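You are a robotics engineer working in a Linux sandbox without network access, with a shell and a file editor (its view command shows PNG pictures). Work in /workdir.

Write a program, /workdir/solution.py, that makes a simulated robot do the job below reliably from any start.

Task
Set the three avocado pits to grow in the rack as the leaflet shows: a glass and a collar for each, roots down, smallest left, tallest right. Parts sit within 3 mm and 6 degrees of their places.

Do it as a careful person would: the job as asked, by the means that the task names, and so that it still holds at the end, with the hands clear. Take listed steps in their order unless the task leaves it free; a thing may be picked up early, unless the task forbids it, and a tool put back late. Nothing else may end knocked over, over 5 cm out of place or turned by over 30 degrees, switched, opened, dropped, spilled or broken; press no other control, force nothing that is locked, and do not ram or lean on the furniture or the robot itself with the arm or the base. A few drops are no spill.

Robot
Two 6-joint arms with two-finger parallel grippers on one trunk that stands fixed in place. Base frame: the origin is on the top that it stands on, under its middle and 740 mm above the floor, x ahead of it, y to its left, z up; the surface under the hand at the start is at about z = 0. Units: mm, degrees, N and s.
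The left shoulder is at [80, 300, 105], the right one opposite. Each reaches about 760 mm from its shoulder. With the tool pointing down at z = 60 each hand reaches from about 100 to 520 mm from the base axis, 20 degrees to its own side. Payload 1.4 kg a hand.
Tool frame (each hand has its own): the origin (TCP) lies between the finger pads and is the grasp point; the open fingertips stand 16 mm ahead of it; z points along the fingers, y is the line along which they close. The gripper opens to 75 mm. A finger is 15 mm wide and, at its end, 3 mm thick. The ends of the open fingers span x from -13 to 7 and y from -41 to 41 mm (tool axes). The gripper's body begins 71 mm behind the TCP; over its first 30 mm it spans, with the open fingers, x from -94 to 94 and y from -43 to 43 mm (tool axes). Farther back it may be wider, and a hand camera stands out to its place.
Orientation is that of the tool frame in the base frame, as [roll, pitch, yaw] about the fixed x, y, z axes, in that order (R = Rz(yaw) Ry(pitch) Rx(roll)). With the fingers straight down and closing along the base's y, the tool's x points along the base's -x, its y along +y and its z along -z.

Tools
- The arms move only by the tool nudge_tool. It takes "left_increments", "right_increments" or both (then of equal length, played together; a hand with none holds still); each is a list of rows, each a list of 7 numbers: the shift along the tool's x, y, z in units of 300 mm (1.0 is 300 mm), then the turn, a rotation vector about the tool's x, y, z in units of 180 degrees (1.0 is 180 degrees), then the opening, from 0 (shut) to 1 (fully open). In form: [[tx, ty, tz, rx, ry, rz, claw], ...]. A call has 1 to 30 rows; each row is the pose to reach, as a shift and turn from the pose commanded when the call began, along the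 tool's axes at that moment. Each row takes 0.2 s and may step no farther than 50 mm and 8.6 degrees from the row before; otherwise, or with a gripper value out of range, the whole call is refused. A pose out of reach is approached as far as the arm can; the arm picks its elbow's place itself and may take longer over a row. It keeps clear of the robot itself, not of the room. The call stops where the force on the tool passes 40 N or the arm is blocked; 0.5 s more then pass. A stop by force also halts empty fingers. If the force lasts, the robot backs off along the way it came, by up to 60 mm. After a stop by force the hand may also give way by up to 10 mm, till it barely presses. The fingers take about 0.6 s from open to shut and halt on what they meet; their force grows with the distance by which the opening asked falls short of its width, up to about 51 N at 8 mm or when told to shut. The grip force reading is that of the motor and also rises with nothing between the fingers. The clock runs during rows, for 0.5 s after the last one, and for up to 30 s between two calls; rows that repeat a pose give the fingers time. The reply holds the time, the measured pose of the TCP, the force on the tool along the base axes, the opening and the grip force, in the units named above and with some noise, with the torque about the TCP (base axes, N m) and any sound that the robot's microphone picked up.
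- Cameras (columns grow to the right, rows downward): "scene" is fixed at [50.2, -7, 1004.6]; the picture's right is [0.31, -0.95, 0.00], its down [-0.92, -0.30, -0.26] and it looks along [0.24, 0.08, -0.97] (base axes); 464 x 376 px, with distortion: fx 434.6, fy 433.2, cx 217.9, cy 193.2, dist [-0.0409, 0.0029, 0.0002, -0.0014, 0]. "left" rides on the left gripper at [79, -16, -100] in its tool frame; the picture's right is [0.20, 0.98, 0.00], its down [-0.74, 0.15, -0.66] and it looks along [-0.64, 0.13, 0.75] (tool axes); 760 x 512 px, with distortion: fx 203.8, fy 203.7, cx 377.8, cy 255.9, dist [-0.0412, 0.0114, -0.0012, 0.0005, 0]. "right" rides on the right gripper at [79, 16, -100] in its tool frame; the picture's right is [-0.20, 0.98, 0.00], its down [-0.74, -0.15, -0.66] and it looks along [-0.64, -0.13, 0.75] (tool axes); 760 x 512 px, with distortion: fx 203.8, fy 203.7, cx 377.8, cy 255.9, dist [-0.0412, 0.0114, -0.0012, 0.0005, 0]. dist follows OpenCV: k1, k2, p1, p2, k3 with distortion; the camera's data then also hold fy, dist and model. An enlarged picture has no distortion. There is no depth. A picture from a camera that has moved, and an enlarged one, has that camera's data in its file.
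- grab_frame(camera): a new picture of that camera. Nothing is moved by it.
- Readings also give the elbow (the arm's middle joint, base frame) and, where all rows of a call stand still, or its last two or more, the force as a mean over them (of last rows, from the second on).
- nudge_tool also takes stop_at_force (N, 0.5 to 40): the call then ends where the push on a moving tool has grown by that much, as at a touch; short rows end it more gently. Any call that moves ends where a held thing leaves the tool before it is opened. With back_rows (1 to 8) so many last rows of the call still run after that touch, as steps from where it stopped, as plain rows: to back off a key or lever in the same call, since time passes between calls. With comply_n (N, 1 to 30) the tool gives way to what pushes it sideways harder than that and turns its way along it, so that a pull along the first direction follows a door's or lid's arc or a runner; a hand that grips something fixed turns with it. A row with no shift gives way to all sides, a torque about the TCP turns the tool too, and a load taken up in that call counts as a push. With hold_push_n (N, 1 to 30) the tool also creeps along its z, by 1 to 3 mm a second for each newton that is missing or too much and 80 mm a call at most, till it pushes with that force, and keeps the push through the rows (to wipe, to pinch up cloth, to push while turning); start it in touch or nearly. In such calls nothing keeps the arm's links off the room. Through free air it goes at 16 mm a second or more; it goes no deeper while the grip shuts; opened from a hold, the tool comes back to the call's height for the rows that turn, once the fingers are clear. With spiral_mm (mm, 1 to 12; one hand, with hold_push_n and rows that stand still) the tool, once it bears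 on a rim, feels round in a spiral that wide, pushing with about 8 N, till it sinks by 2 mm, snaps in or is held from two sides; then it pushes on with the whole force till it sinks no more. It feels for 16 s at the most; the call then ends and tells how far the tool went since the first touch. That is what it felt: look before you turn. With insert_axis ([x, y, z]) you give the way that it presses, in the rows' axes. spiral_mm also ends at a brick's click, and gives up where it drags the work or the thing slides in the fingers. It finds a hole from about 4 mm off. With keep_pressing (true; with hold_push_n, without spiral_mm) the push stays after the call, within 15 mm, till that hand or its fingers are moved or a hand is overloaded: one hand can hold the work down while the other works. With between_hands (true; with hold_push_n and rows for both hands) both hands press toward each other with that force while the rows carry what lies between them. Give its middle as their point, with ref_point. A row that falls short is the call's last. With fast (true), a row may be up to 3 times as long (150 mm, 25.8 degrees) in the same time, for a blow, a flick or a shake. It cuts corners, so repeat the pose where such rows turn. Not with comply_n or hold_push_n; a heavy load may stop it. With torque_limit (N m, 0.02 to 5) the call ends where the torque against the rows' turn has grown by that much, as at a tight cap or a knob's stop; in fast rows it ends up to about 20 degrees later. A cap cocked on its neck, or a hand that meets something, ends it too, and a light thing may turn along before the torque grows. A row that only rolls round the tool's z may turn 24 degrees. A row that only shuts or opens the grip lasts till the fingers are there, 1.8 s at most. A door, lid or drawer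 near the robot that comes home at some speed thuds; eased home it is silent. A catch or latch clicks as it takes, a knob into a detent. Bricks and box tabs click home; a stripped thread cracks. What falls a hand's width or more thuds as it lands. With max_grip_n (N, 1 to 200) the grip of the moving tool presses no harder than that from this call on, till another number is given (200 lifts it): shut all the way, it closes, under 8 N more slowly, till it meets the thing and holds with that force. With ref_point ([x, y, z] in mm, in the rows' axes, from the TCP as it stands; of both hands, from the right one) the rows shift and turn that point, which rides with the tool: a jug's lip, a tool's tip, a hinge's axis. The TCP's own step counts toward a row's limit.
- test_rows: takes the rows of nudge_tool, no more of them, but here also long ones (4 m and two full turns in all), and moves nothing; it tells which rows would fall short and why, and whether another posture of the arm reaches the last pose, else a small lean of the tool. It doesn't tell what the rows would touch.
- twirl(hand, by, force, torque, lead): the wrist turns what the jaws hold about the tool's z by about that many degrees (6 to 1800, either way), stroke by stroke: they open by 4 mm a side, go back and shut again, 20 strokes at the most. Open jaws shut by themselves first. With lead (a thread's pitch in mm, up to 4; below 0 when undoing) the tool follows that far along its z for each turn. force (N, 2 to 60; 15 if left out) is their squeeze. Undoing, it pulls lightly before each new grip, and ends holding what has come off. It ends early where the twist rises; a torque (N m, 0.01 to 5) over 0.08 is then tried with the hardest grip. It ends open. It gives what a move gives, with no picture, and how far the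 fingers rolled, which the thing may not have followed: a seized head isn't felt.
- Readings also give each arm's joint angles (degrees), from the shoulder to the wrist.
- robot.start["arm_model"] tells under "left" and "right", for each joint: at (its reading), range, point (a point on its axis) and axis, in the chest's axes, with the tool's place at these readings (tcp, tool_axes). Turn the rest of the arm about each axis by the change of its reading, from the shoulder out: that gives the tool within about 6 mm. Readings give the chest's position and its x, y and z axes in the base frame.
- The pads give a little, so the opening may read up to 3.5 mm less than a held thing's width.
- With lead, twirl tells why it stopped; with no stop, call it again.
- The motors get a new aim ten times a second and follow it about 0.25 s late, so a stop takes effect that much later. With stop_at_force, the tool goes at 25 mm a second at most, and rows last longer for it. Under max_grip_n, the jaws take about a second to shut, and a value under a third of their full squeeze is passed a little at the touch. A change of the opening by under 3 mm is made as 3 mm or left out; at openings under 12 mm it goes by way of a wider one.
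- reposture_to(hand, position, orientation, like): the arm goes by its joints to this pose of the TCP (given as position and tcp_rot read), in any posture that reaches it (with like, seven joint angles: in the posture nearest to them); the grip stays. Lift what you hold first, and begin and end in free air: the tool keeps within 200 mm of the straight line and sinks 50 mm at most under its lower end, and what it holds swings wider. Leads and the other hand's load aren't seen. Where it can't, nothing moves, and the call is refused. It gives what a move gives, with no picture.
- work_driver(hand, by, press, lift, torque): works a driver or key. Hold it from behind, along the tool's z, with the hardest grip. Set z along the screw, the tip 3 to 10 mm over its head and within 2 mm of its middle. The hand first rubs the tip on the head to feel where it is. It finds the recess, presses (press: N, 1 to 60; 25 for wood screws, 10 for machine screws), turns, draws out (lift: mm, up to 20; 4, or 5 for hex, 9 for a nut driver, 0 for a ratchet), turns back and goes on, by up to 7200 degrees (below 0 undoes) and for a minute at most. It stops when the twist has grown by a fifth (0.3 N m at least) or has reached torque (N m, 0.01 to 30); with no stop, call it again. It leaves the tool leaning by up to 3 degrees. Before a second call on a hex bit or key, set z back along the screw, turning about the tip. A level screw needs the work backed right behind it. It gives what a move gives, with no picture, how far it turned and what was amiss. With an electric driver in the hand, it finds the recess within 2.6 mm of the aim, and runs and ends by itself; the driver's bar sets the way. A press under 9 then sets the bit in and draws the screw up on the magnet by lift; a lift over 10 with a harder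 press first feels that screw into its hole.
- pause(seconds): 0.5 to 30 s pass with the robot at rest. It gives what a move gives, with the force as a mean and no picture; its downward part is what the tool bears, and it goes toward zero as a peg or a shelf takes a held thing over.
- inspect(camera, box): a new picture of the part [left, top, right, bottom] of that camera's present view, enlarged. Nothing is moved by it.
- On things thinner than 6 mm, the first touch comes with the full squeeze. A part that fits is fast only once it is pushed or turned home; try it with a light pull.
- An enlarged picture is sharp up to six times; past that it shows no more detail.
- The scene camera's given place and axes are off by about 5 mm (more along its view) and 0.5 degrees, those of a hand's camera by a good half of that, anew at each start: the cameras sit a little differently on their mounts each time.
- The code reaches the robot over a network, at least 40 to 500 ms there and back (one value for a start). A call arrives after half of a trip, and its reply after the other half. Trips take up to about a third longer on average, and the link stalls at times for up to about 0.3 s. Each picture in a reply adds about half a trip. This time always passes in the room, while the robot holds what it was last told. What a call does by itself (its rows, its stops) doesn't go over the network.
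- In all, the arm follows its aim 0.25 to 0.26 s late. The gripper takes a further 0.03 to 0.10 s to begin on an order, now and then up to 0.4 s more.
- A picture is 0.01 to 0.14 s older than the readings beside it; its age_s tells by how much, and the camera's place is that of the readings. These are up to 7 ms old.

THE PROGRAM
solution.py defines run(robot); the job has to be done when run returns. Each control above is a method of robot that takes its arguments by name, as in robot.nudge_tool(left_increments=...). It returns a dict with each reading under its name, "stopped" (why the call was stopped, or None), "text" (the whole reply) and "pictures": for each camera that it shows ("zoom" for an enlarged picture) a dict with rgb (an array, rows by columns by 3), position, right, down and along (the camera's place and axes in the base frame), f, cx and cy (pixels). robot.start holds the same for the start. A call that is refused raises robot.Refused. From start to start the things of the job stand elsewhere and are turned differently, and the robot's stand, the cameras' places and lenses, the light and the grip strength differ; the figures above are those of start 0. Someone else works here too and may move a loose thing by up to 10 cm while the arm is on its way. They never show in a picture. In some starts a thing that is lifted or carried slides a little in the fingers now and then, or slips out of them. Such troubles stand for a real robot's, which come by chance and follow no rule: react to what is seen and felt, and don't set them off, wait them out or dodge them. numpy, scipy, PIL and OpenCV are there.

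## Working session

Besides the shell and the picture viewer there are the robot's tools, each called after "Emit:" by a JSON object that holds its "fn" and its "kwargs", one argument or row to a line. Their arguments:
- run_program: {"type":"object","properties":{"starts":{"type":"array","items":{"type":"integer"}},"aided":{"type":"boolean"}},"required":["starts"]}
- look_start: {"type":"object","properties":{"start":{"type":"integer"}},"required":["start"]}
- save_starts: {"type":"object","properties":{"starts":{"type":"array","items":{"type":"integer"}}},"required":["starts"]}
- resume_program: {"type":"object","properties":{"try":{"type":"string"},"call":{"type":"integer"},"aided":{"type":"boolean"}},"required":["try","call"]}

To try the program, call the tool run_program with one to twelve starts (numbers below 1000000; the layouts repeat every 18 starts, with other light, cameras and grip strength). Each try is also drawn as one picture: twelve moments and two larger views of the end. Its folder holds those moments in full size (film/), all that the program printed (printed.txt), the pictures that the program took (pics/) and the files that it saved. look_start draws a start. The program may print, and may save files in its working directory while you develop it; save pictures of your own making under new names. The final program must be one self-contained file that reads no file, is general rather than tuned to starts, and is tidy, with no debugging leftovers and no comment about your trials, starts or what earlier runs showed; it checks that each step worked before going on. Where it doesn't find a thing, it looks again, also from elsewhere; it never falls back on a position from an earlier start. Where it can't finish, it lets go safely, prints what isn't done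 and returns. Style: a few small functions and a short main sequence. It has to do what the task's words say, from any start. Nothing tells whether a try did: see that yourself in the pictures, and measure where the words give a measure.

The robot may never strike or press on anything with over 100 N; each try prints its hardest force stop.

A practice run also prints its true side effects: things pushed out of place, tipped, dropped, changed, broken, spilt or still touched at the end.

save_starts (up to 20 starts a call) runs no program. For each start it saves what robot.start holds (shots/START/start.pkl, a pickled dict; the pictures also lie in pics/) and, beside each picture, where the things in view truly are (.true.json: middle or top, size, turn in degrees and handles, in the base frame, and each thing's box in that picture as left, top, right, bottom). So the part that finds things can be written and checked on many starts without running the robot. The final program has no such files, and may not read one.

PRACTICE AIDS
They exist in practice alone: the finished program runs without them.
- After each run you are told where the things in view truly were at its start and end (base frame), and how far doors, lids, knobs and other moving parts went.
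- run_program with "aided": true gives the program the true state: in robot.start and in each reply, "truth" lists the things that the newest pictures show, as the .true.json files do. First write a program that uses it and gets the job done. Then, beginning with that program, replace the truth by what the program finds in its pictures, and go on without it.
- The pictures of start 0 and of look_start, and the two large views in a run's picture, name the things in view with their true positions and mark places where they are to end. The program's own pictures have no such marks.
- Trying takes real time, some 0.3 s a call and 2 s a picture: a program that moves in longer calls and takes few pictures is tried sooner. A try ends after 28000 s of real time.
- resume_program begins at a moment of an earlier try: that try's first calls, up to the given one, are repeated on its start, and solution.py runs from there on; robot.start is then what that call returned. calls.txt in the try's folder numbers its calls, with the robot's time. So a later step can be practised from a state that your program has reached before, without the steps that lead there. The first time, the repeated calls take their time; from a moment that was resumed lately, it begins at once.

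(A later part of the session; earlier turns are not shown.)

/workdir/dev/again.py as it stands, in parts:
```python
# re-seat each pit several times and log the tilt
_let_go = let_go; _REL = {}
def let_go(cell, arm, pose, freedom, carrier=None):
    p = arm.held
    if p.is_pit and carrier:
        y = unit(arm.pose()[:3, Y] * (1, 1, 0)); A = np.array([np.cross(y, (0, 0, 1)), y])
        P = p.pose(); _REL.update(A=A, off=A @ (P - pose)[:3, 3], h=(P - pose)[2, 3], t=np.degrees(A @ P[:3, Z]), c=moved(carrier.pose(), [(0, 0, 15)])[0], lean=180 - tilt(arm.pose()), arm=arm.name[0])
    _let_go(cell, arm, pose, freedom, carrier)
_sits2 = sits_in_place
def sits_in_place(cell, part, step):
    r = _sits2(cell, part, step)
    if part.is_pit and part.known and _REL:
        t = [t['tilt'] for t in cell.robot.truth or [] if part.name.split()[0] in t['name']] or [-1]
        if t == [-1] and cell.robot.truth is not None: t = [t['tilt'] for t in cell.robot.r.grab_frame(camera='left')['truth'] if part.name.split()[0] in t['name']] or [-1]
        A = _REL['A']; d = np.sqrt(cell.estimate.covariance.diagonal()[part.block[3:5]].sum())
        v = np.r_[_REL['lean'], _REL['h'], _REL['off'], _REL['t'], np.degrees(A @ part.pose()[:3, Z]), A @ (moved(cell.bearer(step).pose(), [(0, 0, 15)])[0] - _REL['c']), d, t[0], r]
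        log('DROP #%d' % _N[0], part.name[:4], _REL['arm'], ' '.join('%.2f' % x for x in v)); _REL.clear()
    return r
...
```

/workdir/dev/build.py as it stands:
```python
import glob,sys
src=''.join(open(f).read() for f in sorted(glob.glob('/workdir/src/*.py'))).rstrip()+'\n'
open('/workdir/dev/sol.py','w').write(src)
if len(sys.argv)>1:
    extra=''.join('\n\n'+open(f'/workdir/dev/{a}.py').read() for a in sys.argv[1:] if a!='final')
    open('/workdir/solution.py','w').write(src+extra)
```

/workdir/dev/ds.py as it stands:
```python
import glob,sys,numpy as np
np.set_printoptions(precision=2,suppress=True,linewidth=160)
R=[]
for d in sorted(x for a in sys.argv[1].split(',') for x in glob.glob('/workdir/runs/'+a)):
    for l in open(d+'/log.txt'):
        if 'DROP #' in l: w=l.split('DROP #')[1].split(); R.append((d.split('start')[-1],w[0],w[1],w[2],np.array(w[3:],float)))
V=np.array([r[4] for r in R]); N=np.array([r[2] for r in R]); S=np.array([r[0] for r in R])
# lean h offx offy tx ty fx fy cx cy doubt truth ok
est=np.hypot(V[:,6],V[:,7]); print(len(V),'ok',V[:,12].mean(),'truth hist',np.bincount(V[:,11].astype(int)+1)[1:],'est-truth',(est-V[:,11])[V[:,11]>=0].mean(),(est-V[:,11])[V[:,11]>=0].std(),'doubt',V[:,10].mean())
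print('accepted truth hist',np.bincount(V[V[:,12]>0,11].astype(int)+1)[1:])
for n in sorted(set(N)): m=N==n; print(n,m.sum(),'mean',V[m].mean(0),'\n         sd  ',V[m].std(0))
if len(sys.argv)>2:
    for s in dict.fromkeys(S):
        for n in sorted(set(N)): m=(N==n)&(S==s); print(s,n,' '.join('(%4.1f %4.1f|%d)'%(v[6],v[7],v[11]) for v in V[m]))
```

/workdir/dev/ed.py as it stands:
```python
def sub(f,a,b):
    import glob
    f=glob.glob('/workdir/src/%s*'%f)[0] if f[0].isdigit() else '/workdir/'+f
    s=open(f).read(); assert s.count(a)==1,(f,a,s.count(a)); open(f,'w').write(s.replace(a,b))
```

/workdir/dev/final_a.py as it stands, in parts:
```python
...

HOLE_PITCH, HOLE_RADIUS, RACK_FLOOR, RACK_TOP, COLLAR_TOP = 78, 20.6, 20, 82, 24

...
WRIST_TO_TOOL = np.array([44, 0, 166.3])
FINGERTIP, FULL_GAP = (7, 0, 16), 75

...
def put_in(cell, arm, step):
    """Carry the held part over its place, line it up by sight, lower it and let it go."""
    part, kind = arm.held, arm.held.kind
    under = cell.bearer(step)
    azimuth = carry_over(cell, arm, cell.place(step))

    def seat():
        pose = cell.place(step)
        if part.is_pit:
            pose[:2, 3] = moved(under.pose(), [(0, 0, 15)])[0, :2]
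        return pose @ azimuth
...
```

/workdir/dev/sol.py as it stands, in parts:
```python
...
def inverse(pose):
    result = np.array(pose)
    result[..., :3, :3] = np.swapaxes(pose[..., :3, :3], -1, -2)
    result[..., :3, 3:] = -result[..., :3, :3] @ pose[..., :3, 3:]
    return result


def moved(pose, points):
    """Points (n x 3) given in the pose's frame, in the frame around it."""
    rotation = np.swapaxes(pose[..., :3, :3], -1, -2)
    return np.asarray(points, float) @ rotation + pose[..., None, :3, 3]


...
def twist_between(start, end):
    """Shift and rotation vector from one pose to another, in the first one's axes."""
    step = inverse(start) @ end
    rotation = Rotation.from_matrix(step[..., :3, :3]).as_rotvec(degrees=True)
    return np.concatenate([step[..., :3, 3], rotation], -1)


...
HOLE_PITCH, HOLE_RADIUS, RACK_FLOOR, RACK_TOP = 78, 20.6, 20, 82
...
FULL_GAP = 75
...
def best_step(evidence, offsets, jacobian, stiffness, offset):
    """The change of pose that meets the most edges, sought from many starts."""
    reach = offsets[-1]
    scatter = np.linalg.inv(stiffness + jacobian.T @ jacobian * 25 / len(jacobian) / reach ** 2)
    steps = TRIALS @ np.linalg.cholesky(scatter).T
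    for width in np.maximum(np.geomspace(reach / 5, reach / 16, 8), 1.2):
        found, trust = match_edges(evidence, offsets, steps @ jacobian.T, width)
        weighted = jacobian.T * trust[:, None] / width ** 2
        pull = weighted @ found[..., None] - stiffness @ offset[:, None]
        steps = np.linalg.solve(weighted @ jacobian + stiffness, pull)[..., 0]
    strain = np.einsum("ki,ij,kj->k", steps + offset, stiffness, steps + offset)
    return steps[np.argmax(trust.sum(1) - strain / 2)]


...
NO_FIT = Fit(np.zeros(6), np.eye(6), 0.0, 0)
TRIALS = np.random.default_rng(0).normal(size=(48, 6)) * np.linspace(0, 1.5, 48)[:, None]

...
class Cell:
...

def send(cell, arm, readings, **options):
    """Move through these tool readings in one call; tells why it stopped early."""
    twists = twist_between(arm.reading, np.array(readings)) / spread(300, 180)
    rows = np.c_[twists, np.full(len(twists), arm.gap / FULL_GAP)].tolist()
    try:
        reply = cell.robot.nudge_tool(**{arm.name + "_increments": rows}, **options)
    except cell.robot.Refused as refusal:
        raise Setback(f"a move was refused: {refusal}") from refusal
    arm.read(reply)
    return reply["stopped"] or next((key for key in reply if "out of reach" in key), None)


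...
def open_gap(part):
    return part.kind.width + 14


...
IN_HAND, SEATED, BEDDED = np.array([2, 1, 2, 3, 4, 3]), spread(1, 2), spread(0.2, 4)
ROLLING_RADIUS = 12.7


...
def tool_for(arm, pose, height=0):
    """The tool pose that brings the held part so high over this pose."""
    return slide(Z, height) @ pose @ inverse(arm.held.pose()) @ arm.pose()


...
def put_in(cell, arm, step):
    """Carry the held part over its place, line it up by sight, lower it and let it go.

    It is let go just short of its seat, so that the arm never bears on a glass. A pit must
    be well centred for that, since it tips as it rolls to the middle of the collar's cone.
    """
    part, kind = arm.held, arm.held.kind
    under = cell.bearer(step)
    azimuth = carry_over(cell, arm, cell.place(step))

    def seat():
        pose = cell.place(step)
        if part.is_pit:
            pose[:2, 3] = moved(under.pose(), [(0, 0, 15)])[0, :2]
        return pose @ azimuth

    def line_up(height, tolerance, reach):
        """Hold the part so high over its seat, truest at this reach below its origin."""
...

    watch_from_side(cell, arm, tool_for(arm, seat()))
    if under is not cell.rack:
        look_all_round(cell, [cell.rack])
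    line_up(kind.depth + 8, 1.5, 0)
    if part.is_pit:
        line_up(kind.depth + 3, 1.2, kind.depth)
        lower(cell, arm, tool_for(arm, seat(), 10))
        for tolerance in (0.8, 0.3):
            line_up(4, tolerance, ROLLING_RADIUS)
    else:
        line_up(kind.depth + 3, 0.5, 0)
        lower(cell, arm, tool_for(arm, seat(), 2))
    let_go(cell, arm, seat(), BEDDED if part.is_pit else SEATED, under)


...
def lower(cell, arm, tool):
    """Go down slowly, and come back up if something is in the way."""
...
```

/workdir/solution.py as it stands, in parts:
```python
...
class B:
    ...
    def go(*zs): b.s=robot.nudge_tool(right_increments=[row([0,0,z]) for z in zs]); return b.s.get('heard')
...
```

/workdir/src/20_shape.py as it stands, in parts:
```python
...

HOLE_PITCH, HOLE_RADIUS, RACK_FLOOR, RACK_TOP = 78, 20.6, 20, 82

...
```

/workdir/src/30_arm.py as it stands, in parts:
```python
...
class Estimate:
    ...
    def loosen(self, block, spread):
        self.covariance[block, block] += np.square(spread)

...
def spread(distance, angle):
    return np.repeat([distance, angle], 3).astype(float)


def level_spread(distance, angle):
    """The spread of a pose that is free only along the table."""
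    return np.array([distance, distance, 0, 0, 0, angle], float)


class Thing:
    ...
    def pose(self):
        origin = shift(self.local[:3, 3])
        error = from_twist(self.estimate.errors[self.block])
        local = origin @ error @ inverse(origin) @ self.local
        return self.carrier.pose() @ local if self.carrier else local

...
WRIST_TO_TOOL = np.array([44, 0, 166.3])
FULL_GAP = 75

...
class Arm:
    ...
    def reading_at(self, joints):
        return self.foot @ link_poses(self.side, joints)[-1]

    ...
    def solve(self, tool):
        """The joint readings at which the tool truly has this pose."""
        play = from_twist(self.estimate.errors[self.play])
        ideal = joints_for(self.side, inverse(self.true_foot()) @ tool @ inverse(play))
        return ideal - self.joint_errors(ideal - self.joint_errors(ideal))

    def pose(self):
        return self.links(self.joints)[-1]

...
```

```bash
cd /workdir/dev; python3 - <<'E'
from ed import sub
sub('80','''        for tolerance in (0.8, 0.3):
            line_up(4, tolerance, ROLLING_RADIUS)
    else:
        line_up(kind.depth + 3, 0.5, 0)
        lower(cell, arm, tool_for(arm, seat(), 2))
    let_go(cell, arm, seat(), BEDDED if part.is_pit else SEATED, under)
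''','''        line_up(4, 0.5, 0)
        bed_in(cell, arm, under, seat())
    else:
        line_up(kind.depth + 3, 0.5, 0)
        lower(cell, arm, tool_for(arm, seat(), 2))
        let_go(cell, arm, seat(), SEATED, under)


def bed_in(cell, arm, collar, seat):
    """Touch a pit into the collar's cone, which centres it, or else it rolls askew.

    The fingers open in the same move, so that the arm bears on the glass for a moment only.
    """
    over_rim = moved(inverse(collar.pose()) @ tool_for(arm, seat), [FINGERTIP])[0, Z] - COLLAR_TOP
    tools = tool_for(arm, seat, max(0, 1.5 - over_rim) - PRESSES)
    arm.gap = open_gap(arm.held)
    send(cell, arm, arm.reading_at(arm.solve(tools)), shut_rows=np.count_nonzero(PRESSES) - 1)
    cell.estimate.loosen(collar.block, level_spread(0.7, 0))
    let_go(cell, arm, seat, BEDDED, collar)
''')
sub('80','''    """Carry the held part over its place, line it up by sight, lower it and let it go.

    It is let go just short of its seat, so that the arm never bears on a glass. A pit must
    be well centred for that, since it tips as it rolls to the middle of the collar's cone.
    """
''','''    """Carry the held part over its place, line it up by sight, lower it and let it go."""
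''')
sub('80','ROLLING_RADIUS = 12.7\n','PRESSES = np.array([4, 4, 4, 0, 0])\n')
sub('20','HOLE_PITCH, HOLE_RADIUS, RACK_FLOOR, RACK_TOP = 78, 20.6, 20, 82','HOLE_PITCH, HOLE_RADIUS, RACK_FLOOR, RACK_TOP, COLLAR_TOP = 78, 20.6, 20, 82, 24')
sub('30','FULL_GAP = 75','FINGERTIP, FULL_GAP = (7, 0, 16), 75')
sub('40','steps = TRIALS @','steps = PROBES @'); sub('40','TRIALS = ','PROBES = ')
sub('50','''def send(cell, arm, readings, **options):
    """Move through these tool readings in one call; tells why it stopped early."""
    twists = twist_between(arm.reading, np.array(readings)) / spread(300, 180)
    rows = np.c_[twists, np.full(len(twists), arm.gap / FULL_GAP)].tolist()
''','''def send(cell, arm, readings, shut_rows=0, **options):
    """Move through these tool readings in one call; tells why it stopped early.

    The fingers go to the arm's gap, after staying shut for so many rows.
    """
    twists = twist_between(arm.reading, np.array(readings)) / spread(300, 180)
    rows = np.c_[twists, (np.arange(len(twists)) >= shut_rows) * arm.gap / FULL_GAP].tolist()
''')
sub('dev/again.py','''_let_go = let_go; _REL = {}
def let_go(cell, arm, pose, freedom, carrier=None):
    p = arm.held
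''','''_bed_in = bed_in; _REL = {}; _K = [0]
def bed_in(cell, arm, carrier, pose):
    global PRESSES
    p = arm.held; V = globals().get('_VAR') or [PRESSES]; _K[0] += 1; PRESSES = np.array(V[_K[0] % len(V)]); _REL['v'] = '/'.join('%g' % x for x in PRESSES)
''')
sub('dev/again.py','_let_go(cell, arm, pose, freedom, carrier)','_bed_in(cell, arm, carrier, pose)')
sub('dev/again.py',"part.name[:4], _REL['arm'],","_REL['v'], part.name[:4],")
E
grep -n PROBES ../src/*.py
echo '_VAR = [[4,4,4,0,0],[6.5,6.5,6.5,0,0],[6.5,6.5,0,0],[5,5,5,5,0,0]]; _TIMES = 5' > var.py
python3 build.py hooks again var; python3 -m py_compile ../solution.py && echo ok; cat mm.sh; bash mm.sh '[0,5]' q
```

```text
../src/40_pic.py:151:    steps = PROBES @ np.linalg.cholesky(scatter).T
../src/40_pic.py:165:PROBES = np.random.default_rng(0).normal(size=(48, 6)) * np.linspace(0, 1.5, 48)[:, None]
ok
cd /workdir/dev; python3 build.py; export OMP_NUM_THREADS=1 OPENBLAS_NUM_THREADS=1
python3 mock.py "list($1)[::2]" $2 $3 $4 > /tmp/m1 2>&1 & python3 mock.py "list($1)[1::2]" $2 $3 $4 > /tmp/m2 2>&1; wait; sort -n /tmp/m1 /tmp/m2
```

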